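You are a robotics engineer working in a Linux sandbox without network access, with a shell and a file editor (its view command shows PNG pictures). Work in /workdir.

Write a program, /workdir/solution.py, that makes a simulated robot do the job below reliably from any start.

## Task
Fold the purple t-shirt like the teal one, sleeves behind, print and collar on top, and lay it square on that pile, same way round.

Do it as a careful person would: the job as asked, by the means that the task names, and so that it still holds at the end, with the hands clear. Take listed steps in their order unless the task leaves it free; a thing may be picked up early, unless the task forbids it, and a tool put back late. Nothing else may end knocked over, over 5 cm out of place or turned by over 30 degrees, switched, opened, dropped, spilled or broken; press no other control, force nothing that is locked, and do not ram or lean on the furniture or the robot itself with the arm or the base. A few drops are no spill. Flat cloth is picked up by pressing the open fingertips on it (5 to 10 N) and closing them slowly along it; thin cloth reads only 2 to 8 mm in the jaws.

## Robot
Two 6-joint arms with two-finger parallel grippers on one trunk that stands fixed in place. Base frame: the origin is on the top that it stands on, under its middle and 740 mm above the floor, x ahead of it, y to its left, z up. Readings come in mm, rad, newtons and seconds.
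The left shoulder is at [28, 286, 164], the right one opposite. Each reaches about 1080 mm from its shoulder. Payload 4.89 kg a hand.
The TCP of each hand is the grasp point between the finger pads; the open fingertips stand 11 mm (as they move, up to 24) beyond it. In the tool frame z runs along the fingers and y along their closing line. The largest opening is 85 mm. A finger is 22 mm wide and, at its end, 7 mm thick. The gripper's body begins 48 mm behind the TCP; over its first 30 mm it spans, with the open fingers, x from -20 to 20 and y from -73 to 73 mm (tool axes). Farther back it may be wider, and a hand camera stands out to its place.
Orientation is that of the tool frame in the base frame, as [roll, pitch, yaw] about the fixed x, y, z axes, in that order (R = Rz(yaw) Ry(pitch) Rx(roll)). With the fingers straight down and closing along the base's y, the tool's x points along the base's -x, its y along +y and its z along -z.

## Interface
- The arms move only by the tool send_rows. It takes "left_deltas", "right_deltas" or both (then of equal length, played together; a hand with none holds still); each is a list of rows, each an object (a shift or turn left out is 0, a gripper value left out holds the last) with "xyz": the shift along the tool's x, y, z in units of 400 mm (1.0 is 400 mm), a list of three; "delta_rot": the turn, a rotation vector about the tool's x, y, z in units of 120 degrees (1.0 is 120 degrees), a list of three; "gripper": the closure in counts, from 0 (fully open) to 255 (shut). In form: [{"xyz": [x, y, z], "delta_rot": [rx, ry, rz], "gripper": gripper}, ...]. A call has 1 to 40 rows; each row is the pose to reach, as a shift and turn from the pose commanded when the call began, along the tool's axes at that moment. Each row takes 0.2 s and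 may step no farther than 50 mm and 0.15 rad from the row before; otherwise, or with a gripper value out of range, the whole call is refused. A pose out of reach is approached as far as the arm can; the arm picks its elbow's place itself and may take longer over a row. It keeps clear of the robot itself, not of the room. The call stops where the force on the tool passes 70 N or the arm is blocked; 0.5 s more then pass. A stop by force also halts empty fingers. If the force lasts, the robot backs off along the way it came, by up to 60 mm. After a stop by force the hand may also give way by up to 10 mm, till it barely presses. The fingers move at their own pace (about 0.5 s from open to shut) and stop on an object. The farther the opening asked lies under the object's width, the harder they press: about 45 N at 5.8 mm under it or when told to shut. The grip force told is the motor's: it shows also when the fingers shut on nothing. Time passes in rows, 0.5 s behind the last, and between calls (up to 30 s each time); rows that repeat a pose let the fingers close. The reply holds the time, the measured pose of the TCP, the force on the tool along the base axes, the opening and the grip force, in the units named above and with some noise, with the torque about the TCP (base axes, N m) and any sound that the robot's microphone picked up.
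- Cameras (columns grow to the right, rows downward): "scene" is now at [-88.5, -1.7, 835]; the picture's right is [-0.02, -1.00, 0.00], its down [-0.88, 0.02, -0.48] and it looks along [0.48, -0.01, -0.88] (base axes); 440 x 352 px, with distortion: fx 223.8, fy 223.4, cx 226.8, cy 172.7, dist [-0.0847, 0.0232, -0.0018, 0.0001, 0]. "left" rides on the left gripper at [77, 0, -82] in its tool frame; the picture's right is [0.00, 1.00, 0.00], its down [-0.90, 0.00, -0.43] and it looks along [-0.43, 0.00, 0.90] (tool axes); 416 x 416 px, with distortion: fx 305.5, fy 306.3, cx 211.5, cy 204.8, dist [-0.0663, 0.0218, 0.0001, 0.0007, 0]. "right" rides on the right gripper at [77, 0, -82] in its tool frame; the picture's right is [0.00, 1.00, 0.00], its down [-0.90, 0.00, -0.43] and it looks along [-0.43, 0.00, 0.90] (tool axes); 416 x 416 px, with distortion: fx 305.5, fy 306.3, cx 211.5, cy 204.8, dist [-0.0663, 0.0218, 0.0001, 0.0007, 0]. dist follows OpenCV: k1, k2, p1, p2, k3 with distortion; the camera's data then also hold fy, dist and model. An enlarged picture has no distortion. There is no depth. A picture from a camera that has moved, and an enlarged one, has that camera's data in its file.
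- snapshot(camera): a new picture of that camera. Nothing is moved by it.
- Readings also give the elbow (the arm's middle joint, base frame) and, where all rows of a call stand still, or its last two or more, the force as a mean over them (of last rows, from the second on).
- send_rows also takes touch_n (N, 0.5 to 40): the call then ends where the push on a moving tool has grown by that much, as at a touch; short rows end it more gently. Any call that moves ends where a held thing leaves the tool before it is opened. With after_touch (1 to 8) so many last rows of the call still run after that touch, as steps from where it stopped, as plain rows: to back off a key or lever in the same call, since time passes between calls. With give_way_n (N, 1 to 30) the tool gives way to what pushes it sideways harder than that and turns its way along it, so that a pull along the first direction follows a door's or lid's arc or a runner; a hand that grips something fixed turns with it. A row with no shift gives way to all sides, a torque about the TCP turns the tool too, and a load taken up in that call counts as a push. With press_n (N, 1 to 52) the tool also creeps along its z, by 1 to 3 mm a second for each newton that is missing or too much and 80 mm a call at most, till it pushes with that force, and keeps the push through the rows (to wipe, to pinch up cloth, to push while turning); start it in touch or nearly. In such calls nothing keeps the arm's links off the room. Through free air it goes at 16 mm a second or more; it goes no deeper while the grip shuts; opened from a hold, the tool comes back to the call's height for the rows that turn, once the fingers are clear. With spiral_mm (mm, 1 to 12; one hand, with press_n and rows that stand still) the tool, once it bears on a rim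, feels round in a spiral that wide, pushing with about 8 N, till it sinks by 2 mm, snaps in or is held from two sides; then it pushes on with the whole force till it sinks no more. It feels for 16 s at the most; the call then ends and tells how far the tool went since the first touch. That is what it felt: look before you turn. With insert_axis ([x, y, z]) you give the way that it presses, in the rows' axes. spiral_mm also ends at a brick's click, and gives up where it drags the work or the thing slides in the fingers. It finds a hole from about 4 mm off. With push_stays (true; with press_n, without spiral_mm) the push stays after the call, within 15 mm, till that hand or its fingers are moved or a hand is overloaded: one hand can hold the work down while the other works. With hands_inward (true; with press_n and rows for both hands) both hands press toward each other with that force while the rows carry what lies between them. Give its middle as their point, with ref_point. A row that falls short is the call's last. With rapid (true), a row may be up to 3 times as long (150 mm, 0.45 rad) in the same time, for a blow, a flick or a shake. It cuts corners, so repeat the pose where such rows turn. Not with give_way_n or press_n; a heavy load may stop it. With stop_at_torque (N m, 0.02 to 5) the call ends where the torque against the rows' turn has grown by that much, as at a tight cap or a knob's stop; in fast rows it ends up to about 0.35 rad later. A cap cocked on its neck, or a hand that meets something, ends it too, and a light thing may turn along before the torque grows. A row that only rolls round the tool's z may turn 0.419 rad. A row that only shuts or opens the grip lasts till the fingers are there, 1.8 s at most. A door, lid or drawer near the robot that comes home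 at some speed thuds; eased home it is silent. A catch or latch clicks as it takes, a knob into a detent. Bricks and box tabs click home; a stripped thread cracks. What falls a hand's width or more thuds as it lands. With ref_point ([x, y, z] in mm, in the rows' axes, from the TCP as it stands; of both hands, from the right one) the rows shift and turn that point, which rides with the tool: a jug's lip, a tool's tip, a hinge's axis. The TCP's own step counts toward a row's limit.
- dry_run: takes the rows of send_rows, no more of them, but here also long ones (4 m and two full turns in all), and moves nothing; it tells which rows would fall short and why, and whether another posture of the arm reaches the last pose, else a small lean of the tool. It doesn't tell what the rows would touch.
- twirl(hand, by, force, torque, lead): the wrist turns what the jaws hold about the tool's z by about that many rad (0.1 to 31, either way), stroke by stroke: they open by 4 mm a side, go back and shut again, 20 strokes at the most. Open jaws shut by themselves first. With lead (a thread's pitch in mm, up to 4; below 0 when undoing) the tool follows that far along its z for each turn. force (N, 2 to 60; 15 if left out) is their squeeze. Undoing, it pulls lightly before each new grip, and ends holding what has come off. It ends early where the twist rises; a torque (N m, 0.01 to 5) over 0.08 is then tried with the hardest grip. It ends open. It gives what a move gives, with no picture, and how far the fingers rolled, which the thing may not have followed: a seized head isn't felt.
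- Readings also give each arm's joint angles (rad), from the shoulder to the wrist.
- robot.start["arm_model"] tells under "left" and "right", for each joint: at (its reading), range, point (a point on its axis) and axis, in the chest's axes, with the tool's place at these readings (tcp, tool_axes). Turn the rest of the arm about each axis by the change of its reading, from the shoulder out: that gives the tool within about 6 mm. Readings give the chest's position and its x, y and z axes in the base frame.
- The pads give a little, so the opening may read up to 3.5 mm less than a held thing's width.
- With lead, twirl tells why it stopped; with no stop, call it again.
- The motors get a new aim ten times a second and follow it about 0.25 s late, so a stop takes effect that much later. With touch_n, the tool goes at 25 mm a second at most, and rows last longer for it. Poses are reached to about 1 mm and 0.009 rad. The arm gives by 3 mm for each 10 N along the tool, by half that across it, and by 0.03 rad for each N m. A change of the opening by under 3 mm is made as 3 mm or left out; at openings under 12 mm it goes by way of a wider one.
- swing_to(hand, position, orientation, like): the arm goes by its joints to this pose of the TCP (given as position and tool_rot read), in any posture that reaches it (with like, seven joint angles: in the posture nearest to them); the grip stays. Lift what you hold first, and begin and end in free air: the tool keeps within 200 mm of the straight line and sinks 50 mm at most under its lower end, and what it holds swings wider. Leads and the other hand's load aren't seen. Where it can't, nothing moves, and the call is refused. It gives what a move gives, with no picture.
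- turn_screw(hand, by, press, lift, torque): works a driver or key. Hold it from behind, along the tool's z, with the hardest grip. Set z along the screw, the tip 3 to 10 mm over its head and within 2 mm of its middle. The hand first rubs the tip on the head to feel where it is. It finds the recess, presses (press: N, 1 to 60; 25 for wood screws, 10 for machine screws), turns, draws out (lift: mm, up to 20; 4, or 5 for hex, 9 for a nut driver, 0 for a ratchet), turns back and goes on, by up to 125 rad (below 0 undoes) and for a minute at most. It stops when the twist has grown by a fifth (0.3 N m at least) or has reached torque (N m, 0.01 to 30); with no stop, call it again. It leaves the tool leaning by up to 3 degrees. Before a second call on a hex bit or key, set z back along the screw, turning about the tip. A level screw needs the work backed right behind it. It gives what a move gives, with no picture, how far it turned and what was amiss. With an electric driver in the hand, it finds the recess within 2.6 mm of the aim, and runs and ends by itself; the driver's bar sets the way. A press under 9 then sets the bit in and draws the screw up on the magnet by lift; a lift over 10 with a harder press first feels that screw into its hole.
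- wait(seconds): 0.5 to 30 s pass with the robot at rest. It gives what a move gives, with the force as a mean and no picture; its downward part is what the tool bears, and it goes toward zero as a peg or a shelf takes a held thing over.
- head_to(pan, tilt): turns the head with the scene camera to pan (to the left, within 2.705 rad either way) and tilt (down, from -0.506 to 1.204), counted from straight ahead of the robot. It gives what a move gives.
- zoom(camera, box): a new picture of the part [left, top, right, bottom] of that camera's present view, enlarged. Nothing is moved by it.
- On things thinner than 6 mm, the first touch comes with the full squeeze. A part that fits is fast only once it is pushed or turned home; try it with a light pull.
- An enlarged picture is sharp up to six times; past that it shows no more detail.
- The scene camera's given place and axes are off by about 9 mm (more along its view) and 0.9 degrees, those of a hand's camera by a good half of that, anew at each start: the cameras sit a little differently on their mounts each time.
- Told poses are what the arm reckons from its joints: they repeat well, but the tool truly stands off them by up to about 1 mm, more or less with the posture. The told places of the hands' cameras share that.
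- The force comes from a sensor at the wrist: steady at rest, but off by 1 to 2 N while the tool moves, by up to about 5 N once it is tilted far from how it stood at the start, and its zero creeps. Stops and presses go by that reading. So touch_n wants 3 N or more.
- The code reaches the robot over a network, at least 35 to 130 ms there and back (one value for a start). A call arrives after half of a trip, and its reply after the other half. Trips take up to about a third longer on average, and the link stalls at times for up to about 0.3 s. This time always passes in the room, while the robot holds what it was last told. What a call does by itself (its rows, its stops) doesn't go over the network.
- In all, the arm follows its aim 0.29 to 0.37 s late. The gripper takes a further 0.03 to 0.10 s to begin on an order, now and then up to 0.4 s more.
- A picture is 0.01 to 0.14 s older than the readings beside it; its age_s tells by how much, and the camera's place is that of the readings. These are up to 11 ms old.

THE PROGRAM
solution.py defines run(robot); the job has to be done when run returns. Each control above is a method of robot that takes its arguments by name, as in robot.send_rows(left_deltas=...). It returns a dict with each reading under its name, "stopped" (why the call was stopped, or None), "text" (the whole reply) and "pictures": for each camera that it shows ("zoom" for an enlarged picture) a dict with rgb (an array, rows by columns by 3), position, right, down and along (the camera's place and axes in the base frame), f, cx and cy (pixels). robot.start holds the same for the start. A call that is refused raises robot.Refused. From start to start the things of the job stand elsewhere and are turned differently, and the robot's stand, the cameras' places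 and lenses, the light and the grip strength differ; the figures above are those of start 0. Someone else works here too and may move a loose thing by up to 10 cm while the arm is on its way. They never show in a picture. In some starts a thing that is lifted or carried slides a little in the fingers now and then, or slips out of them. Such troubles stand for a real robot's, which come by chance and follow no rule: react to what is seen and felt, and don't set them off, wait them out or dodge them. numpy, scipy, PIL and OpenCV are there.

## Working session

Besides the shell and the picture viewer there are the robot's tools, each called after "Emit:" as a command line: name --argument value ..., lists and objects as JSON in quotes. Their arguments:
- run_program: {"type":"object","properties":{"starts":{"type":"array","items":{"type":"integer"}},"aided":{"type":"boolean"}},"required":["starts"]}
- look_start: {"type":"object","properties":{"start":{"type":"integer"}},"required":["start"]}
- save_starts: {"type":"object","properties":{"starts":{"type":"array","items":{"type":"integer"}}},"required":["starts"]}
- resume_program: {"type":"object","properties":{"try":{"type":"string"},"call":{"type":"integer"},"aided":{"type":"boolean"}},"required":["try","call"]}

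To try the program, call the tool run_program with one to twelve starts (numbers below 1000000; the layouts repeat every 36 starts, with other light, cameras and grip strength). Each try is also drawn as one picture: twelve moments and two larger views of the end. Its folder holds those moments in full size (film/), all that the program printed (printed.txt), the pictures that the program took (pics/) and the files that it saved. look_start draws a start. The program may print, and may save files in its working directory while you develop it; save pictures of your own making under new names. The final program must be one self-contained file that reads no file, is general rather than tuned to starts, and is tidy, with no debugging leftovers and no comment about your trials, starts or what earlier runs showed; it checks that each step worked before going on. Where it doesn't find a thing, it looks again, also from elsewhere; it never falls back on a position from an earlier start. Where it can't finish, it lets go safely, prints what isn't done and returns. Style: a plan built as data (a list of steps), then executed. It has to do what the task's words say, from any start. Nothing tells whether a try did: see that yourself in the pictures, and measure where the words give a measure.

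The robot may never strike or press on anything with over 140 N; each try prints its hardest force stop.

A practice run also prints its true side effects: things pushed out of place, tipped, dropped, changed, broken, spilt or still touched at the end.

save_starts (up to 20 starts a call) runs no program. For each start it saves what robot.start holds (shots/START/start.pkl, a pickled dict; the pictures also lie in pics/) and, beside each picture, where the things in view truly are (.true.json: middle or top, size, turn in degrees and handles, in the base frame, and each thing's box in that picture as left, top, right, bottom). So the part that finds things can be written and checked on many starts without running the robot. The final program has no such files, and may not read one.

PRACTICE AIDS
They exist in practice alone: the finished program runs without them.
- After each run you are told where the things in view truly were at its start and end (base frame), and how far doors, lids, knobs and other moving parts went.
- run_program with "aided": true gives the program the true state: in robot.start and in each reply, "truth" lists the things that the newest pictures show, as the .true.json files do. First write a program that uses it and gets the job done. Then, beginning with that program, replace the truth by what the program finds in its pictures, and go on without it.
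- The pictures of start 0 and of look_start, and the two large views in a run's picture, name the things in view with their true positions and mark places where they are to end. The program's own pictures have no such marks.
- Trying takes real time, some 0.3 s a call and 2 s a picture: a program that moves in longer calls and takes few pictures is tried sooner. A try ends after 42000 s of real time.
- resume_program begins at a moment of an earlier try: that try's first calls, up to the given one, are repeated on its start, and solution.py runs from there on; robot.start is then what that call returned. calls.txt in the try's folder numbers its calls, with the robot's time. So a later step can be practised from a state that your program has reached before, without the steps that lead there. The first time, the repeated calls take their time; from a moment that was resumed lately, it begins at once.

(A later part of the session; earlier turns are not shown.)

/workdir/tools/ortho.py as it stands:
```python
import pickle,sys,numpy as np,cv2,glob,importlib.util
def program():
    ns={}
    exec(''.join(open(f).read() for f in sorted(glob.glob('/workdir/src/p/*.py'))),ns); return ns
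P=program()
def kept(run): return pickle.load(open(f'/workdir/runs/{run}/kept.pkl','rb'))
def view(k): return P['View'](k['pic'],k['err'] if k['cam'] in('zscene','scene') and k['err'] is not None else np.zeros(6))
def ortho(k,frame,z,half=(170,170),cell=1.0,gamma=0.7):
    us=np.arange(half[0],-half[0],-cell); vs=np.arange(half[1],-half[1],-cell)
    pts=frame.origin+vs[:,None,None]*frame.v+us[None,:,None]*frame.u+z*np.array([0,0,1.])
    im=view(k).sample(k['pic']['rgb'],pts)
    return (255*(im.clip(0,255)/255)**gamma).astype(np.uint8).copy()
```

```bash
cd /workdir && cat src/p/5_steps.py
```

```text
# ---------------------------------------------------------------- the steps

PACKET_WIDTH = 186
PACKET_LENGTH = 228
SIDE_GAP = 66  # from the packet's middle line to each hand


class Job:
    """What is known of the table, and the steps that work on it."""

    def __init__(self, robot):
        self.rig = Rig(robot)
        self.edge = self.pile = self.site = None
        self.hem_first = False
        self.side = {}       # for each hand, the sign of the site's u on its side
        self.holder = None   # the hand that the shirt hangs from
        self.cuff = None     # where to pick the shirt up, if that is known
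        self.outline = self.body = None
        self.tries = 0       # how often the present step has failed

    # ---- looking

    def look_at_pile(self):
        view = self.rig.look(vec(-100, -560), vec(self.edge, 560))
        rough = Outline(view, view.colour("teal"), PILE_TOP, "teal shirt")
        return find_pile(self.rig.look(rough.cells.min(0) - 50, rough.cells.max(0) + 50))

    def follow_pile(self):
        """Takes note of where the pile is now, if all of it can be seen."""
        with suppress(Trouble):
            pile = self.look_at_pile()
            if abs(pile.width - self.pile.width) < 10 and abs(pile.length - self.pile.length) < 10:
                self.pile = pile

    def look_at_shirt(self, height=CLOTH_TOP):
        """Clears the view and finds the shirt's outline."""
        self.rig.park()
        view = self.rig.look(vec(0, -520), vec(self.edge + 40, 520))
        rough = Outline(view, view.colour("purple"), height, "purple shirt")
        view = self.rig.look(rough.cells.min(0) - 30, rough.cells.max(0) + 30)
        self.outline = Outline(view, view.colour("purple"), height, "purple shirt")
        return self.outline

    def calibrate(self):
        """Finds how the scene camera sits on its mount, by showing it the fingertips."""
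        rig = self.rig
        rig.robot.head_to(pan=0.0, tilt=HEAD_TILT)
        rig.head = rig.robot.snapshot(camera="scene")["pictures"]["scene"]
        sightings = []
        for x, y, heading in ((430, 200, QUARTER), (220, 130, 2.2)):
            rig.move({hand: (vec(x, y * SIDE[hand], 170 + 30 * self.tries), aim(-heading * SIDE[hand], 0.8))
                      for hand in HANDS}, opening=0, rest=1)
            for hand in HANDS:
                position, rotation = rig.measured(hand)
                picture = rig.zoom(box_corners(position - 70, position + 70))
                pixel, match = find_fingertips(picture, position, rotation)
                if match > 0.6:
                    sightings.append((picture, position, pixel))
        if len(sightings) < 3:
            raise Trouble("the scene camera does not show the fingertips")
        rig.error = mount_error(sightings)

    def survey(self):
        self.rig.park()
        self.edge = find_table_edge(self.rig.look(vec(240, -300), vec(770, 300)))
        self.pile = self.look_at_pile()
        self.hem_first = self.edge < 475
        self.site = choose_site(self.edge, self.pile, self.hem_first)
        self.side = {hand: SIDE[hand] * int(np.sign(self.site.u[1])) for hand in HANDS}
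        self.holder = min(HANDS, key=self.side.get)

    # ---- spreading the shirt

    def hanging_pose(self, hand, spin=0.0):
        return vec(min(370, self.edge - 110), 60 * SIDE[hand], 620), aim(SIDE[hand] * (spin - 0.35))

    def watching_pose(self, hand, heading):
        """The free hand's pose for looking at the hanging shirt's lower end."""
        heading *= -SIDE[hand]
        camera = self.hanging_pose(OTHER[hand])[0] - 330 * toward(heading) - 330 * UP
        return camera - aim(heading, 0.55).apply(HAND_CAMERA), aim(heading, 0.55)

    def find_grips(self):
        """Places to pick the shirt up by, cuffs first, as (point, closing direction)."""
        rig, hand = self.rig, self.holder
        outline = self.look_at_shirt(3)
        sightings = [find_corners(outline)]
        for shift in (50, -50):
            above = vec(max(outline.middle[0] - 23, 170), np.clip(outline.middle[1] + shift * SIDE[hand], -200, 200), 370)
            rig.move({hand: (above, aim(0)), OTHER[hand]: self.watching_pose(OTHER[hand], 2.0)},
                     opening=FULL_OPENING, rest=1)
            with suppress(Trouble):
                view = rig.hand_view(hand)
                sightings.append(find_corners(Outline(view, view.colour("purple"), 3, "purple shirt")))
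        corners = rank_corners(sightings)
        if self.cuff is not None:
            corners.sort(key=lambda corner: length(corner.point - self.cuff))
        grips = [(corner.point + 38 * corner.edge + (6 + 4 * self.tries) * corner.inward, bearing(corner.inward))
                 for corner in corners]
        grips.append((outline.middle, QUARTER))
        return [(at(point, 3 if off_pile(self.pile, point) > 0 else PILE_TOP + 15), closing)
                for point, closing in grips
                if point[0] < self.edge - 20 and not -20 < off_pile(self.pile, point) < 35]

    def hang_up(self):
        """Lifts the shirt by one place, so that it hangs free."""
        rig, hand = self.rig, self.holder
        for point, closing in self.find_grips():
            with suppress(OutOfReach):
                pick_up(rig, {hand: (point, closing)}, 45, [[]])
                rig.move({hand: (at(point, 240), None)},
                         {hand: self.hanging_pose(hand), OTHER[hand]: self.watching_pose(OTHER[hand], 1.6)}, rest=12)
                self.cuff = None
                return
        raise Trouble("the hand cannot get at the shirt")

    def look_round(self):
        """The free hand's sights of the hanging shirt, from its side round toward the front."""
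        hand, sights = OTHER[self.holder], []
        for heading in (1.6, 2.05, 2.5):
            self.rig.move({hand: self.watching_pose(hand, heading)}, opening=FULL_OPENING, rest=1)
            sights.append(sight_hanging(self.rig.hand_view(hand), self.rig.position(self.holder) - 350 * UP, 200, 250))
        return sights

    def face_print(self):
        """Spins the hanging shirt till its print faces the free hand. The best sights of it."""
        holder, spin, untried = self.holder, 0.0, [2.1, -2.1]
        for _ in range(5):
            sights = self.look_round()
            areas = [sight.print_area for sight in sights]
            if np.median(areas) > PLAIN_PRINT:
                return [sight for sight in sights if sight.print_area > PLAIN_PRINT]
            if max(areas) > 0:
                spin = np.clip(spin + 0.7 * np.sign(areas[0] - areas[2]), -2.7, 2.7)
            elif untried:
                spin = untried.pop(0)
            else:
                break
            self.spin_to(spin)
        return self.look_round()

    def spin_to(self, spin):
        holder, taker = self.holder, OTHER[self.holder]
        self.rig.move({holder: self.hanging_pose(holder, 0.5 * spin)},
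                      {holder: self.hanging_pose(holder, spin), taker: self.watching_pose(taker, 1.6)}, rest=12)

    def take_lowest(self, sights):
        """The free hand takes the lowest corner that it has seen. Whether it got it."""
        rig, hand = self.rig, OTHER[self.holder]
        grip, tip = rig.position(self.holder), triangulate(sights)
        if length(at(tip - grip, 0)) > 130 or tip[2] < 50:
            return False
        heading = -SIDE[hand] * np.clip(-SIDE[hand] * bearing(grip - tip), 1.6, 2.35)
        rotation = aim(heading, np.interp(tip[2], (70, 140), (0.85, 0.55)))
        rig.move({hand: (tip + 25 * UP - 90 * toward(heading), rotation)}, opening=76, rest=1)
        with suppress(Trouble):
            tip = triangulate(sights + 2 * [sight_hanging(rig.hand_view(hand), tip + 10 * UP, 30, 50)])
        rig.move({hand: (tip + 25 * UP, rotation)}, step=35)
        with suppress(Trouble):
            rig.shut([hand], [0])
            return True
        rig.move({hand: (tip + 25 * UP - 120 * toward(heading), rotation)}, opening=FULL_OPENING, rest=8)
        return False

    def hand_over(self):
        """The lower hand rises and the upper one lets go, so that the shirt hangs the other way."""
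        rig, old, new = self.rig, self.holder, OTHER[self.holder]
        x = rig.position(old)[0]
        rig.move({old: (vec(x, 200 * SIDE[old], 450), aim(0)), new: (vec(x, 150 * SIDE[new], 400), aim(0))},
                 {old: (vec(x, 220 * SIDE[old], 380), None), new: self.hanging_pose(new)})
        rig.release([old], 60, vec(40, 30 * SIDE[old]))
        self.holder = new
        rig.move({old: self.watching_pose(old, 1.6)}, rest=12)

    def take_sleeves(self):
        """Gets a sleeve into each hand.

        Whatever the shirt hangs by, its lowest corner is a sleeve or a corner of the hem, and under
        a corner of the hem it is a sleeve. Held by a sleeve, it has the print halfway down, and the
        other sleeve under the print.
        """
        for _ in range(6):
            sights = self.face_print()
            top = self.rig.position(self.holder)[2]
            by_sleeve = all(160 < top - sight.print_height < 255 for sight in sights)
            if self.take_lowest(sights):
                if by_sleeve and top - self.rig.position(OTHER[self.holder])[2] > 400:
                    return
                self.hand_over()
        raise Trouble("the hands did not get both sleeves")

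    def lay_out(self):
        """Stretches the shirt between its sleeves and lays it out so that its hem lies flat."""
        rig, holder, taker = self.rig, self.holder, OTHER[self.holder]
        span = length(rig.position(holder) - rig.position(taker)) - 5
        away = self.site.v[0] > 0
        hem = vec(min(self.edge - 65, 470) if away else 270, np.clip(self.site.point(0, 200)[1], -70, 70))
        frame = Frame(hem, 0.0 if away else np.pi)
        rotations = {holder: rig.wish[holder], taker: aim(-SIDE[taker] * QUARTER, 1.4)}
        laying = []
        for ahead, height in trailing_curve(CUFF_TO_HEM, 70):
            centre = frame.point(0, ahead - 290, FINGERTIPS + max(height, 55))
            centre[0] = max(centre[0], 175)
            half = frame.u * (span / 2 if height > 120 else 195)
            laying.append({hand: (centre + self.side[hand] * half, rotations[hand]) for hand in HANDS})
        middle = (rig.position(holder) + rig.position(taker)) / 2
        start = (laying[0][holder][0] + laying[0][taker][0]) / 2
        waypoints = []
        for share in (1 / 3, 2 / 3):
            half = 0.45 * span * (self.side[taker] * frame.u * np.sin(share * QUARTER) - UP * np.cos(share * QUARTER))
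            centre = middle + share * (start - middle)
            turning = between(taker, rig.pose[taker], (centre + half, rotations[taker]), share)[1]
            waypoints.append({holder: (centre - half, None), taker: (centre + half, turning)})
        rig.move(*waypoints, laying[0], rest=3)
        rig.move(*laying[1:], step=40)
        rig.release(HANDS, 50)

    def check_hem(self):
        self.body = find_body(self.look_at_shirt(), np.pi if self.site.v[0] > 0 else 0.0, 70)
        if abs(length(self.body.corners[1] - self.body.corners[-1]) - BODY_WIDTH + 8) > 25:
            raise Trouble("the hem does not lie flat")

    def turn_over(self):
        """Lifts the shirt by the corners of its hem and lays it on its face, on the site."""
        self.follow_pile()
        site = self.site = choose_site(self.edge, self.pile, self.hem_first)
        corners = self.body.corners
        width = length(corners[1] - corners[-1])
        frame = Frame(self.body.frame.origin, bearing(corners[1] - corners[-1]) - QUARTER)
        grips = {hand: (self.off_the_pile(at(corners[-side], 4) + (10 + 4 * self.tries) * frame.v + 14 * side * frame.u,
                                          side * frame.u, 24), frame.angle)
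                 for hand, side in self.side.items()}
        gap = length(grips["left"][0] - grips["right"][0]) + 8
        turn = Rotation.from_euler("z", wrap(site.angle + np.pi - frame.angle))

        def across(v, z):
            middle = site.point(0, v, z)
            middle[0] = max(middle[0], 100)
            return {hand: middle + side * gap / 2 * site.u for hand, side in self.side.items()}, turn

        hem = site.local(frame.origin)[1]
        lifting = [across(hem - 50, 170), across(hem - 90, 330), across(hem - 60, 460)]
        laying = [across(22 + ahead, 8 + height) for ahead, height in trailing_curve(BODY_LENGTH - 26, 60)]
        hold, _ = pick_up(self.rig, grips, 36, [lifting + laying])
        hold.follow(lifting + laying[:1], rest=3)
        hold.follow(laying[1:], step=40)
        self.rig.release(HANDS, 32)

    def check_spread(self):
        outline = self.look_at_shirt()
        body = self.body = find_body(outline, self.site.angle, 200)
        if np.abs(body.edges[1] - body.edges[-1] - BODY_WIDTH).max() > 30:
            raise Trouble("the shirt does not lie spread out")
        cuffs = {side: body.frame.point(*find_cuff(outline, body.frame, side)) for side in (1, -1)}
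        if print_mask(outline.view, outline.middle).any():
            self.cuff = cuffs[self.side[OTHER[self.holder]]]
            raise Trouble("the shirt lies face up, so the hands have to swap sleeves")

    # ---- folding

    def off_the_pile(self, point, way, room):
        """The point, moved along way till the fingers have that much room beside the pile."""
        for _ in range(10):
            if off_pile(self.pile, point) < room:
                point = point + 4 * way
        return point

    def carry_over(self, folds, opening):
        """Folds: folds holds (start, end, closing direction) for each hand."""
        starts, ends = ({hand: fold[k] for hand, fold in folds.items()} for k in (0, 1))
        paths = [fold_path(starts, ends, tilt) for tilt in (0.5, 0.25, 0.0)]
        hold, index = pick_up(self.rig, {hand: (fold[0], fold[2]) for hand, fold in folds.items()}, opening, paths)
        hold.follow(paths[index])
        hold.slip_off(paths[index], 24)

    def fold_side(self, hand, crease, height):
        """Folds the side by that hand onto the back, by the hem's corner and the cuff."""
        side, frame = self.side[hand], self.body.frame
        self.follow_pile()

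        def mirrored(u, v, axis, z):
            start = self.off_the_pile(frame.point(u - 5 * side * self.tries, v, 4), -side * frame.u, 45)
            return start, frame.point(2 * side * axis - frame.local(start)[0], v, z), frame.angle + QUARTER

        corner = mirrored(side * (BODY_WIDTH / 2 - 13), frame.local(self.body.corners[side])[1] + 15, 86, 10)
        sleeve = mirrored(*find_cuff(self.outline, frame, side), crease + 6, height)
        near, far = sorted((corner, sleeve), key=lambda fold: fold[0][0])
        self.carry_over({hand: near, OTHER[hand]: far}, 32)

    def fold_left(self):
        self.fold_side("left", PACKET_WIDTH / 2, 14)

    def check_left(self):
        side = self.side["left"]
        self.body = find_body(self.look_at_shirt(), self.site.angle, 200, (-side,))
        folded = side * self.body.edges[side]
        if folded.min() < 65 or (side * self.body.frame.local(self.outline.rim)[0]).max() > 118:
            raise Trouble("the left side is not folded in")

    def fold_right(self):
        side = self.side["left"]
        first = side * rim_span(self.outline, self.body.frame, np.arange(220.0, 320.0, 10.0))[side > 0].mean()
        self.fold_side("right", np.clip(PACKET_WIDTH - first, 87, 99), 22)

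    def check_strip(self):
        self.body = find_body(self.look_at_shirt(8), self.site.angle, 330)
        widths = self.body.edges[1] - self.body.edges[-1]
        if widths.min() < 135 or np.ptp(self.body.frame.local(self.outline.rim)[0]) > PACKET_WIDTH + 32:
            raise Trouble("the sides are not folded in")

    def fold_hem(self):
        """Folds the hem up over the shoulders. Picking the packet up will draw it back a little."""
        frame = self.body.frame
        top = min(frame.local(self.outline.rim)[1].max(), BODY_LENGTH + 15)
        if frame.point(0, top)[0] > self.edge - 10:
            top = BODY_LENGTH + 4
        self.carry_over({hand: (frame.point(side * SIDE_GAP, frame.local(self.body.corners[side])[1] + 10 + 4 * self.tries, 7),
                                frame.point(side * SIDE_GAP, top - 4, 20), frame.angle)
                         for hand, side in self.side.items()}, 40)

    def check_packet(self):
        _, width, depth = self.look_at_shirt(12).box(self.site.angle)
        if abs(width - PACKET_WIDTH - 5) > 30 or abs(depth - PACKET_LENGTH) > 40:
            raise Trouble("the shirt is not folded to the size of the pile")

    def stack(self):
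        """Lifts the packet by its fold and lays it on the pile, which turns the print up."""
        frame = find_fold(self.outline, self.site.angle)
        grips = {hand: (frame.point(side * SIDE_GAP, 11, 12), frame.angle) for hand, side in self.side.items()}
        hanging = PACKET_LENGTH - 25

        def path(tilt):
            pile = self.pile.frame
            change = tipped(-pile.v, tilt, wrap(pile.angle + np.pi - frame.angle))
            lifting = [({hand: frame.point(side * SIDE_GAP, v, z) for hand, side in self.side.items()}, LEVEL)
                       for v, z in ((50, 130), (110, hanging + 115))]
            curve = [(hanging + 45, hanging + 50)] + trailing_curve(hanging, 25)[1:]
            return lifting + [({hand: pile.point(-side * SIDE_GAP, 31 - PACKET_LENGTH / 2 + ahead, PILE_TOP + 12 + height)
                                for hand, side in self.side.items()}, change) for ahead, height in curve]

        tilts = 0.6, 0.3, 0.0
        hold, index = pick_up(self.rig, grips, 46, [path(tilt) for tilt in tilts])
        hold.follow(path(tilts[index])[:2], rest=1)
        self.follow_pile()
        laying = path(tilts[index])[2:]
        hold.follow(laying[:1], step=40, rest=3)
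        hold.follow(laying[1:], step=30)
        hold.slip_off(laying, 28)

    def check_pile(self):
        outline = self.look_at_shirt(PILE_TOP + 20)
        u, v = self.pile.frame.local(outline.rim)
        misses = np.array([u.max(), -u.min(), v.max(), -v.min()]) - np.repeat([PACKET_WIDTH, PACKET_LENGTH], 2) / 2
        if np.abs(misses).max() > 32:
            raise Trouble("the shirt does not lie square on the pile")
        if not print_mask(outline.view, outline.middle).any():
            raise Trouble("the print does not show on top")

    def let_go(self):
        """Lays down whatever the hands hold, over the table, and leaves them open and clear of it."""
        rig, hands = self.rig, sorted(self.rig.holding)
        if hands:
            middle = np.mean([rig.position(hand) for hand in hands], axis=0)
            if middle[2] > 70:
                shift = at(self.site.point(0, 260), middle[2]) - middle
                with suppress(Trouble):
                    rig.move({hand: (rig.position(hand) + shift, None) for hand in hands},
                             {hand: (at(rig.position(hand) + shift, 100), None) for hand in hands})
        low = [hand for hand in HANDS if hand in hands or rig.position(hand)[2] < 160]
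        if low:
            rig.release(low, 40)
```

```bash
cd /workdir && cat src/p/1_find.py src/p/2_shape.py && cat tools/mk.sh exp/h1.py src/wrap.py
```

```text
# ---------------------------------------------------------------- things on the table

Pile = namedtuple("Pile", "frame width length")  # the frame's v points to the collar


def grid(xs, ys, z=0.0):
    return np.stack(np.broadcast_arrays(xs[:, None], ys[None, :], float(z)), -1)


class Outline:
    """The largest piece of a level plane that a mask in a picture covers."""

    CELL = 1.5
    GRID = grid(np.arange(-150, 780, CELL), np.arange(-560, 620, CELL))

    def __init__(self, view, mask, height, name):
        self.view, self.height = view, height
        self.mask = largest(morph(self.lift(mask), cv2.MORPH_OPEN, 1))
        self.cells = self.GRID[self.mask]
        self.area = len(self.cells) * self.CELL ** 2
        if self.area < 8000:
            raise Trouble(f"the {name} is not in sight")
        rims, _ = cv2.findContours(self.mask.astype(np.uint8), cv2.RETR_EXTERNAL, cv2.CHAIN_APPROX_NONE)
        rim = max(rims, key=len)[:, 0]
        self.rim = self.GRID[rim[:, 1], rim[:, 0]]
        self.middle = self.cells.mean(0)

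    def lift(self, image):
        """A mask of the picture, carried over to the plane."""
        return self.view.sample(image, self.GRID + self.height * UP) > 0.5

    def covers(self, points):
        index = ((np.asarray(points) - self.GRID[0, 0]) / self.CELL).round().astype(int)
        rows, columns = self.mask.shape
        return self.mask[index[..., 0].clip(0, rows - 1), index[..., 1].clip(0, columns - 1)]

    def box(self, angle):
        """The tightest box around it, as (frame, width, length), with v within 45 degrees of angle."""
        (x, y), _, turn = cv2.minAreaRect(self.rim[:, :2].astype(np.float32))
        frame = Frame(vec(x, y), angle + wrap(4 * (np.radians(turn) - angle)) / 4)
        u, v = frame.local(self.rim)
        return frame, np.ptp(u), np.ptp(v)


def print_mask(view, place):
    """The pale print on the purple shirt, which is at about that place."""
    scale = view.scale(place)
    cloth = largest(morph(view.colour("purple"), cv2.MORPH_OPEN, 1)) & view.colour("purple")
    red, _, brightness = view.tints()
    weight = cv2.GaussianBlur(cloth.astype(np.float32), (0, 0), 15 * scale)
    around = cv2.GaussianBlur(cloth * brightness, (0, 0), 15 * scale) / np.maximum(weight, 1e-3)
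    pale = morph(cloth, cv2.MORPH_CLOSE, 20 * scale) & ~cloth & (brightness > around + 0.5) & (red < 0.3)
    design = pale & largest(morph(pale, cv2.MORPH_DILATE, 5 * scale))
    return design & (design.sum() > 250 * scale ** 2)


def find_table_edge(view):
    """The x of the table's far edge: the sharpest change of colour that runs right across."""
    xs = np.arange(250.0, 760.0, 2.0)
    points = grid(xs, np.arange(-280.0, 281.0, 4.0))
    clothes = view.colour("purple") | view.colour("teal") | view.colour("yellow")
    hidden = morph(view.sample(clothes, points) > 0.5, cv2.MORPH_DILATE, 6)
    colours = np.stack([view.sample(tint, points) for tint in view.tints()], -1) * (4, 4, 1)
    change = ndimage.gaussian_filter(colours, (2, 2, 0), order=(1, 0, 0)) * ~hidden[..., None]
    strength = np.linalg.norm(np.median(change, axis=1), axis=1)
    if strength.max() < 0.012:
        raise Trouble("the table's far edge is not in sight")
    return xs[strength.argmax()]


def find_pile(view):
    """The teal shirt. The yellow bud of its print points to the collar."""
    teal = Outline(view, view.colour("teal"), PILE_TOP - 8, "teal shirt")
    design = morph(teal.mask, cv2.MORPH_ERODE, 10) & ~teal.lift(view.colour("teal"))
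    if design.sum() < 300:
        raise Trouble("the teal shirt's print is not in sight")
    points = teal.GRID[design]
    blue = view.sample(view.tints()[1], teal.GRID + PILE_TOP * UP)[design]
    bud = points[blue <= np.percentile(blue, 5)]
    return Pile(*teal.box(bearing(bud.mean(0) - points.mean(0))))


Corner = namedtuple("Corner", "point edge inward score")


def find_corners(outline):
    """The outline's square corners, the cleanest first. Cuffs and hems have such corners.

    Each comes with the way along its straighter edge and the way from that edge into the cloth.
    """
    rim = outline.rim[::2]
    fits = []
    for index, point in enumerate(rim):
        around = np.roll(rim, -index, axis=0) - point
        sides = []
        for side in (around, np.roll(around[::-1], 1, axis=0)):
            far = np.linalg.norm(side, axis=1)
            near, whole = side[:np.argmax(far > 22) + 1], side[:np.argmax(far > 60) + 1]
            sides.append((unit(near[-1]), unit(whole[-1]), np.abs(np.cross(near, unit(near[-1]))[:, 2]).max(),
                          np.abs(np.cross(whole, unit(whole[-1]))[:, 2]).max()))
        long, short = sorted(sides, key=lambda side: side[3])
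        angle = np.arccos(np.clip(long[0] @ short[0], -1, 1))
        if angle < 2.3 and outline.covers(point + 8 * unit(long[0] + short[0])):
            inward = np.cross(UP, long[1])
            fits.append(Corner(point, long[1], inward * np.sign(inward @ short[0]),
                               long[3] + short[2] + 8 * abs(angle - QUARTER)))
    corners = []
    for fit in sorted(fits, key=lambda corner: corner.score):
        if all(length(fit.point - corner.point) > 35 for corner in corners):
            corners.append(fit)
    return corners


def rank_corners(sightings):
    """The first sighting's corners, the cleanest in all sightings first. A raised one shifts between them."""
    def score(corner):
        return sum(min([14] + [other.score for other in corners if length(other.point - corner.point) < 18])
                   for corners in sightings)

    return sorted(sightings[0], key=score)

Body = namedtuple("Body", "frame corners edges")


def rim_span(outline, frame, stations):
    """The lowest and highest u of the outline at each of these v."""
    u, v = frame.local(outline.rim)
    near = np.abs(v - np.asarray(stations)[:, None]) < 4
    if not near.any(axis=1).all():
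        raise Trouble("the shirt does not lie spread out")
    return np.where(near, u, np.inf).min(axis=1), np.where(near, u, -np.inf).max(axis=1)


def find_body(outline, angle, reach, sides=(1, -1)):
    """The lower body of a shirt that runs roughly along angle from its hem, for at least reach.

    The frame starts in the middle of the hem; the corners are those at +u and at -u.
    The middle line is taken from the given sides, the ones that are not folded in.
    """
    frame = Frame(outline.middle, angle)
    stations = np.arange(30.0, reach, 10.0)
    for _ in range(2):
        u, v = frame.local(outline.rim)
        corners = {side: outline.rim[np.argmax(side * u - v)] for side in (1, -1)}
        frame = Frame((corners[1] + corners[-1]) / 2, frame.angle)
        edges = dict(zip((-1, 1), rim_span(outline, frame, stations)))
        middles = np.mean([edges[side] - side * BODY_WIDTH / 2 for side in sides], axis=0)
        slope, offset = np.polyfit(stations, middles, 1)
        frame = Frame(frame.point(offset, 0), frame.angle + np.arctan(slope))
    return Body(frame, corners, dict(zip((-1, 1), rim_span(outline, frame, stations))))


def find_cuff(outline, frame, side):
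    """The u and v of a place just inside the middle of the cuff on that side, however the sleeve lies."""
    u, v = frame.local(outline.cells)
    out = np.where((v > 225) & (v < 390), side * u, 0)
    sleeve = out > max(BODY_WIDTH / 2 + 4, out.max() - 45)
    if sleeve.sum() < 60:
        raise Trouble("a sleeve is hidden under the shirt")
    middle = v[sleeve].mean() - 5
    return side * (out[np.abs(v - middle) < 8].max() - 12), middle


def find_fold(outline, angle):
    """A frame from the middle of the packet's folded end to its collar, which lies roughly along angle."""
    frame, _, depth = outline.box(angle)
    frame = Frame(frame.point(0, -depth / 2), frame.angle)
    u, v = frame.local(outline.rim)
    end = (np.abs(u) < 70) & (v < 40)
    slope, offset = np.polyfit(u[end], v[end], 1)
    low, high = rim_span(outline, frame, np.arange(20.0, 80.0, 10.0))
    return Frame(frame.point(np.mean(low + high) / 2, offset), frame.angle - np.arctan(slope))


# ---------------------------------------------------------------- the hanging shirt

Sight = namedtuple("Sight", "origin lowest print_area print_height")
PLAIN_PRINT = 700  # square millimetres of print that show where it faces the camera


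def sight_hanging(view, centre, half_width, half_height):
    """The cloth's lowest corner and its print, as seen on an upright plane through centre."""
    across = unit(np.cross(UP, centre - view.origin))
    plane = (centre + np.arange(-half_height, half_height, 1.5)[:, None, None] * UP
             + np.arange(-half_width, half_width, 1.5)[None, :, None] * across)
    cloth = largest(morph(view.sample(view.colour("purple"), plane) > 0.5, cv2.MORPH_OPEN, 2))
    if not cloth.any():
        raise Trouble("the hanging shirt is not in sight")
    points = plane[cloth]
    corner = points[(np.linalg.norm(points - points[0], axis=1) < 45) & (points[:, 2] < points[0, 2] + 25)]
    design = plane[view.sample(print_mask(view, centre), plane) > 0.5]
    return Sight(view.origin, at(corner.mean(0), points[0, 2]), len(design) * 1.5 ** 2,
                 design[:, 2].mean() if len(design) else np.nan)


def triangulate(sights):
    """Where the lines of sight to the lowest corner meet."""
    rays = [unit(sight.lowest - sight.origin) for sight in sights]
    across = [np.eye(3) - np.outer(ray, ray) for ray in rays]
    return np.linalg.solve(sum(across), sum(matrix @ sight.origin for matrix, sight in zip(across, sights)))
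#!/bin/bash
cd /workdir
if [ "$1" = final ]; then cat src/p/*.py > solution.py; else cat src/p/*.py src/wrap.py exp/$1.py > solution.py; fi
python3 -m py_compile solution.py; wc -l solution.py; date

STARTS={(348, -59): 0, (293, -31): 1, (257, -36): 2, (320, -118): 3, (370, -100): 4, (320, -120): 5, (305, -124): 6, (233, -93): 7, (359, -54): 8, (410, -144): 9, (338, -99): 10, (295, -89): 11, (270, -157): 12, (236, -50): 13, (430, -115): 14, (229, -34): 15, (245, 20): 16, (314, -7): 17, (121, 156): 18, (271, 21): 19, (369, -79): 20, (131, 156): 21, (340, -122): 22, (366, -104): 23, (387, -93): 24, (420, -76): 25, (260, 73): 26, (297, -31): 27, (302, 11): 28, (156, -90): 29, (246, -111): 30, (283, -53): 31, (179, -66): 32, (262, -8): 33, (286, -64): 34, (247, -79): 35}
MOCK=False
_run=run
SETBACKS=2
def top_views(job):
    rig=job.rig; p=job.pile.frame; hand='left' if p.origin[1]>0 else 'right'; q=aim(0,QUARTER+0.3)
    for P in (at(p.origin,400)+vec(70,0),at(p.origin,400)+vec(150,-60*SIDE[hand])):
        if rig.reaches({hand:(P,q),OTHER[hand]:(vec(560,300*SIDE[OTHER[hand]],380),None)}):
            rig.move({hand:(P,q),OTHER[hand]:(vec(560,300*SIDE[OTHER[hand]],380),None)},opening=85,rest=1); rig.hand_view(hand); break
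    rig.park()
def run(robot):
    spy=Spy(robot)
    def wrapped(f):
        def g(job):
            spy.job=job; spy.tag=f.__name__
            try: f(job)
            except Exception as e:
                log('!!',f.__name__,repr(e)); raise
            finally:
                if f.__name__=='check_pile':
                    spy.tag='top'
                    with suppress(Trouble): top_views(job)
                spy.save()
            if f.__name__ in('survey','turn_over'): log('site',job.edge,job.pile.frame.origin.round(),round(job.pile.frame.angle,2),job.site.origin,round(job.site.angle,2))
        return g
    W={s.action:wrapped(s.action) for s in PLAN}
    PLAN[:]=[Step(s.name,W[s.action],W[s.back_to]) for s in PLAN]
    try: _run(spy)
    except Exception as e: print(repr(e)); log(traceback.format_exc())
    spy.save()

# ======== development wrapper ========
import pickle, time, traceback
_out=open('log.txt','w')
def log(*a): print(*a,file=_out,flush=True)
SPY=[]
class Spy:
    def __init__(s,robot):
        SPY.append(s); s._r=robot; s.start=robot.start; s.Refused=robot.Refused; s.tag=''; s.kept=[]; s.t0=time.time(); s.last=robot.start; s.things={}; s.shirt=None; s.note(robot.start)
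    def note(s,r):
        T=r.get('truth')
        if T:
            for t in (T['things'] if isinstance(T,dict) else T):
                s.things[t['name']]=t
                if 'purple' in t['name']: s.shirt=t
    def __getattr__(s,name):
        def call(**k):
            r=getattr(s._r,name)(**k); s.note(r)
            if 'left_position' in r: s.last=r
            if name=='dry_run':
                if 'short' in r['text']: log('   dry:',r['text'][:210].replace('\n',' | '))
            elif name in('snapshot','zoom'):
                for c,p in r['pictures'].items():
                    s.kept.append(dict(cam=('z'+k['camera'] if name=='zoom' else c),tag=s.tag,pic=p,truth=s.shirt,things=dict(s.things),t=s.last['clock'],err=getattr(s,'job',None) and s.job.rig.error,
                        cmd={h:(np.array(s.last[h+'_position']),Rotation.from_euler('xyz',s.last[h+'_tool_rot'])) for h in HANDS}))
            else:
                hs=[h for h in HANDS if h+'_deltas' in k]
                log(s.tag,name,len(k[hs[0]+'_deltas']) if hs else '','P' if 'press_n' in k else '','t',r['clock'],'real',round(time.time()-s.t0),r['stopped'] or '',*[f"{h[0]}{np.round(r[h+'_position']).astype(int).tolist()} w{r[h+'_width']}" for h in hs])
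            return r
        return call
    def save(s): pickle.dump(s.kept,open('kept.pkl','wb'))
```

```bash
cd /workdir && cat tools/mock.py tools/stages.py tools/ends.py && ls runs | tail -40 && ls exp && df -h /workdir | tail -1
```

```text
"""Kinematics-only stand-in for the robot with drawn pictures: flags rows that break limits."""
import sys,pickle,json,copy,os,numpy as np,cv2
from scipy.spatial.transform import Rotation as Rot
sys.path.insert(0,'/workdir/tools')
D={}; src=open('/workdir/src/dev.py').read(); os.makedirs('/tmp/mk',exist_ok=True); os.chdir('/tmp/mk'); exec(src,D)
Chain,V,HANDS=D['Chain'],D['V'],D['HANDS']
PILES={0:(256,260,77),1:(305,244,109),2:(125,217,106),3:(292,219,121),4:(259,283,76),5:(287,246,102),6:(216,180,69),7:(222,130,80),8:(283,285,70),9:(240,256,79),10:(286,277,112),11:(265,300,70),12:(207,218,71),13:(205,220,93),14:(314,315,70),15:(200,218,85),16:(303,352,116),17:(319,313,105),18:(269,-278,-121),19:(294,344,73),20:(421,305,89),21:(250,-232,-107),22:(285,262,77),23:(273,276,104),24:(307,328,100),25:(299,276,82),26:(297,379,60),27:(326,311,113),28:(250,330,70),29:(241,245,91),30:(208,208,61),31:(302,304,106),32:(40,216,93),33:(324,418,88),34:(318,381,82),35:(230,201,74)}
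EDGE=[550,562,448,486,634,546,484,460,630,564,610,570,444,462,620,390,508,512,648,504,600,646,605,586,546,600,494,564,484,405,505,540,350,490,564,510]
HALF=[(156,0),(156,240),(183,235),(230,302),(132,395),(52,430)]
class Mock:
    class Refused(Exception): pass
    def __init__(s,n,g):
        s.n=n; s.g=g
        s.start=pickle.load(open(f'/workdir/shots/{n}/start.pkl','rb'))
        s.start['truth']=json.load(open(f'/workdir/shots/{n}/pics/000_scene.true.json'))
        s.C={h:Chain(s.start['arm_model'][h],V(0,0,164)) for h in HANDS}
        s.q={h:s.C[h].at.copy() for h in HANDS}; s.st=copy.deepcopy(s.start); s.t=0; s.w={h:85 for h in HANDS}
        s.pose={h:(np.array(s.st[h+'_position']),Rot.from_euler('xyz',s.st[h+'_tool_rot'])) for h in HANDS}
        t=0.97; s.head=dict(position=V(-90,0,835),right=V(0,-1,0),down=V(-np.sin(t),0,-np.cos(t)),along=V(np.cos(t),0,-np.sin(t)),f=224,cx=220,cy=176,rgb=np.zeros((352,440,3),np.uint8))
    def rep(s,**k):
        for h in HANDS:
            s.st[h+'_position']=list(s.pose[h][0].round(1)); s.st[h+'_tool_rot']=list(s.pose[h][1].as_euler('xyz')); s.st[h+'_width']=max(4.0,s.w[h])
        s.st['clock']=round(s.t,1); s.st['text']=''; s.st['stopped']=None
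        return {**s.st,**k}
    def play(s,k,dry):
        bad=[]; n=0
        for h in HANDS:
            L=k.get(h+'_deltas')
            if not L: continue
            p0,r0=s.pose[h]; pp,rp=p0,r0; n=len(L); assert n<=40; q0=s.q[h]
            for i,row in enumerate(L):
                p=p0+r0.apply(np.array(row['xyz'])*400); r=r0*Rot.from_rotvec(np.array(row['delta_rot'])*np.radians(120))
                if not dry and (np.linalg.norm(p-pp)>50.01 or (rp.inv()*r).magnitude()>0.1501): bad.append(('STEP',h,i))
                q=s.C[h].ik(p,r,q0)
                if q is None: bad.append(('IK',h,i,p.round())); break
                if ((q<s.C[h].lim[:,0]+.02)|(q>s.C[h].lim[:,1]-.02)).any(): bad.append(('LIM',h,i,p.round(),q.round(2)))
                if not dry and np.abs(q-q0).max()>0.6: bad.append(('FAST',h,i,p.round(),(q-q0).round(2)))
                if not dry and 'gripper' in row: assert 0<=row['gripper']<=255; s.w[h]=85*(1-row['gripper']/255)
                q0=q; pp,rp=p,r
            if not dry: s.pose[h]=(p,r); s.q[h]=q0
        return bad,n
    def send_rows(s,**k):
        bad,n=s.play(k,False)
        if bad: print('!!',s.n,s.spy().tag,bad[:2])
        s.t+=0.2*n+0.65
        return s.rep()
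    def dry_run(s,**k):
        bad,_=s.play(k,True); return dict(text='short '+str(bad[0]) if bad else 'every row is in reach',stopped=None)
    def spy(s): return s.g['SPY'][0]
    def draw(s,p):
        g=s.g; v=g['View'](p); im=np.zeros((352,440,3),np.uint8); im[:]=(150,125,105); F=g['Frame']
        def poly(P,c): cv2.fillPoly(im,[(v.pixel(np.array(P))*16).clip(-1e5,1e5).astype(np.int32)],c,cv2.LINE_AA,4)
        def rect(f,u0,u1,v0,v1,z,c): poly([f.point(u0,v0,z),f.point(u1,v0,z),f.point(u1,v1,z),f.point(u0,v1,z)],c)
        rect(F(V(0,0,0),0),-650,650,-150,EDGE[s.n],0,(135,92,60))
        x,y,a=PILES[s.n]; P=F(V(x,y,0),np.radians(a+90)); rect(P,-88,88,-109,109,34,(60,110,110)); rect(P,-30,30,-60,20,42,(190,185,170)); rect(P,-7,7,20,45,42,(180,140,50))
        tag=s.spy().tag; job=s.spy().job; pu=(85,58,100); S=job.site
        hf=job.hem_first; lo=208 if hf else 0
        def shape(c0,c1,lo):
            poly([S.point(np.clip(u,c0,c1),max(w,lo),5) for u,w in HALF+[(-u,w) for u,w in HALF[::-1]]],pu)
        def hull(P,c): cv2.fillConvexPoly(im,cv2.convexHull(v.pixel(np.array(P)).clip(-1e4,1e4).round().astype(np.int32)),c)
        if tag=='check_hem': h=min(job.edge-65,470); y=np.clip(S.point(0,200)[1],-70,70); rect(F(V(0,y,0),0),-152,152,*((150,h) if S.v[0]>0 else (270,550)),5,pu)
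        elif tag=='turn_over':
            if job.rig.holding: rect(S,-152,152,208,436,5,pu)
        elif tag in('check_spread','fold_left'): shape(-300,300,lo)
        elif tag in('check_left','fold_right'): shape(*((-300,92) if job.side['left']>0 else (-92,300)),lo)
        elif tag=='check_strip': shape(-92,92,lo)
        elif tag=='check_packet': rect(S,-92,92,205,430,12,pu)
        elif tag=='check_pile': rect(P,-92,92,-112,112,52,pu); rect(P,-12,12,-60,20,62,(190,185,170))
        elif tag=='take_sleeves':
            H=job.rig.position(job.holder); k=g['SIDE'][job.holder]
            hull([H+V(a,b,c) for a in(-45,45) for b in(-45,45) for c in(-100,-380)]+[H+V(20,-55*k,-465)],pu); hull([H+V(a,b-k*10,c) for a in(-10,10) for b in(-10,10) for c in(-180,-230)],(190,185,170))
        elif tag in('survey','hang_up'):
            t=[t for t in (s.start['truth']['things'] if isinstance(s.start['truth'],dict) else s.start['truth']) if 'purple' in t['name']][0]
            c=np.array(t['centre']); n=np.array(t['neck'])-c; f=F(c,np.arctan2(n[1],n[0])-np.arctan2(-55,25))
            poly([f.point(u,w,3) for u,w in((122,57),(98,-10),(100,-50),(60,-90),(-20,-100),(-80,-70),(-110,-25),(-90,50),(0,110),(50,110),(80,73))],pu)
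        for h in HANDS:
            if tag=='calibrate':
                for lo,hi in (((-11,-7,-14),(11,7,24)),((-11,-13,-30),(11,13,6)),((-20,-50,-110),(20,50,-30))):
                    cv2.fillConvexPoly(im,cv2.convexHull(v.pixel(s.pose[h][0]+s.pose[h][1].apply(g['box_corners'](lo,hi))).round().astype(np.int32)),(50,50,50))
        return {**p,'rgb':im}
    def snapshot(s,camera):
        c=s.head
        if camera!='scene':
            p,r=s.pose[camera]; c=dict(position=p+r.apply([77,0,-82]),right=r.apply([0,1,0]),down=r.apply([-.9,0,-.43]),along=r.apply([-.43,0,.9]),f=260,cx=220,cy=176)
        return s.rep(pictures={camera:s.draw(c)})
    def zoom(s,camera,box):
        assert box[2]>box[0] and box[3]>box[1]
        k=min(440/(box[2]-box[0]),352/(box[3]-box[1])); p=dict(s.head)
        p['f']=224*k; p['cx']=220+(220-(box[0]+box[2])/2)*k; p['cy']=176+(176-(box[1]+box[3])/2)*k
        return s.rep(pictures={'zoom':s.draw(p)})
    def __getattr__(s,a): return lambda **k: s.rep()
if __name__=='__main__':
    for n in sys.argv[1:]:
        g={'__name__':'sol'}; exec(open('/workdir/solution.py').read(),g); g['MOCK']=True; g['MOCK_START']=int(n); m=Mock(int(n),g); g['run'](m); print(n,'t',round(m.t))
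import pickle,sys,numpy as np,cv2
# usage: stages.py RUNPREFIX starts tags size
pre=sys.argv[1]; starts=sys.argv[2].split(','); tags=sys.argv[3].split(','); S=int(sys.argv[4])
rows=[]
for n in starts:
    K=pickle.load(open(f'/workdir/runs/{pre}_start{n}/kept.pkl','rb')); row=[]
    for t in tags:
        tag,*r=t.split(':'); cam=r[0] if r else 'zscene'
        L=[k for k in K if k['tag']==tag and k['cam']==cam]
        idx=int(r[1]) if len(r)>1 else -1
        im=np.zeros((int(S*.8),S,3),np.uint8)
        if -len(L)<=idx<len(L):
            p=L[idx]['pic']['rgb']; s=S/max(p.shape[:2]); p=cv2.resize(p,None,fx=s,fy=s,interpolation=cv2.INTER_AREA)
            p=(255*(p/255.)**0.7).astype(np.uint8)
            p=p[:im.shape[0]]; im[:p.shape[0],:p.shape[1]]=p
        cv2.putText(im,f'{n} {tag[:9]} {idx}',(2,12),0,0.45,(255,255,0),1); row.append(im)
    rows.append(np.hstack(row))
cv2.imwrite('/workdir/view/a.png',np.vstack(rows)[...,::-1])
import sys; sys.path.insert(0,'/workdir/tools')
from ortho import *
# ends.py RUN starts cols: result seen from above, with the pile's true box
I=[]
for n in sys.argv[2].split(','):
    K=kept(f'{sys.argv[1]}_start{n}'); k=K[-1]
    T=[t for kk in K for name,t in kk['things'].items() if 'teal' in name]
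    if T: T=T[-1]; F=P['Frame'](np.array(T['centre']),np.radians(T['yaw']+90))
    else: F=P['find_pile'](view([k for k in K if k['tag']=='survey'][-1])).frame
    im=ortho(k,F,62,half=(135,150),cell=0.75); h,w=im.shape[:2]
    cv2.rectangle(im,(int(w/2-94.5/.75),int(h/2-114.5/.75)),(int(w/2+94.5/.75),int(h/2+114.5/.75)),(255,255,0),1)
    t=k['truth']
    if t:
        for c in t['corners']+[t['neck']]:
            u,v=F.local(np.array(c)); cv2.circle(im,(int(w/2-u/.75),int(h/2-v/.75)),3,(0,255,0),-1)
        print(n,k['cam'],'top',t['top_z'],'corners',[np.round(F.local(np.array(c))).astype(int).tolist() for c in t['corners']],'neck',np.round(F.local(np.array(t['neck']))),'hem',[np.round(F.local(np.array(c))).astype(int).tolist() for c in t['own_corners'][:2]])
    cv2.putText(im,f"{n} top {t['top_z'] if t else ''}",(3,16),0,0.55,(255,255,0),2); I.append(im)
c=int(sys.argv[3]) if len(sys.argv)>3 else 4
I+=[I[0]*0]*(-len(I)%c)
cv2.imwrite('/workdir/view/b.png',np.vstack([np.hstack(I[i:i+c]) for i in range(0,len(I),c)])[...,::-1])
012_start4
012_start5
012_start8
012_start9
013_start0
013_start1
013_start10
013_start11
013_start14
013_start20
013_start22
013_start23
013_start4
013_start5
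013_start8
013_start9
014_start0
014_start1
014_start11
014_start12
014_start15
014_start2
014_start20
014_start22
014_start29
014_start3
014_start5
014_start9
015_start0
015_start1
015_start14
015_start18
015_start20
015_start21
015_start26
015_start3
015_start30
015_start5
015_start6
015_start9
e1.py
e2.py
e3.py
e4.py
e5.py
e6.py
f1.py
f2.py
g1.py
h1.py
head.py
/dev/vda        252G  3.0G   79G   4% /
```

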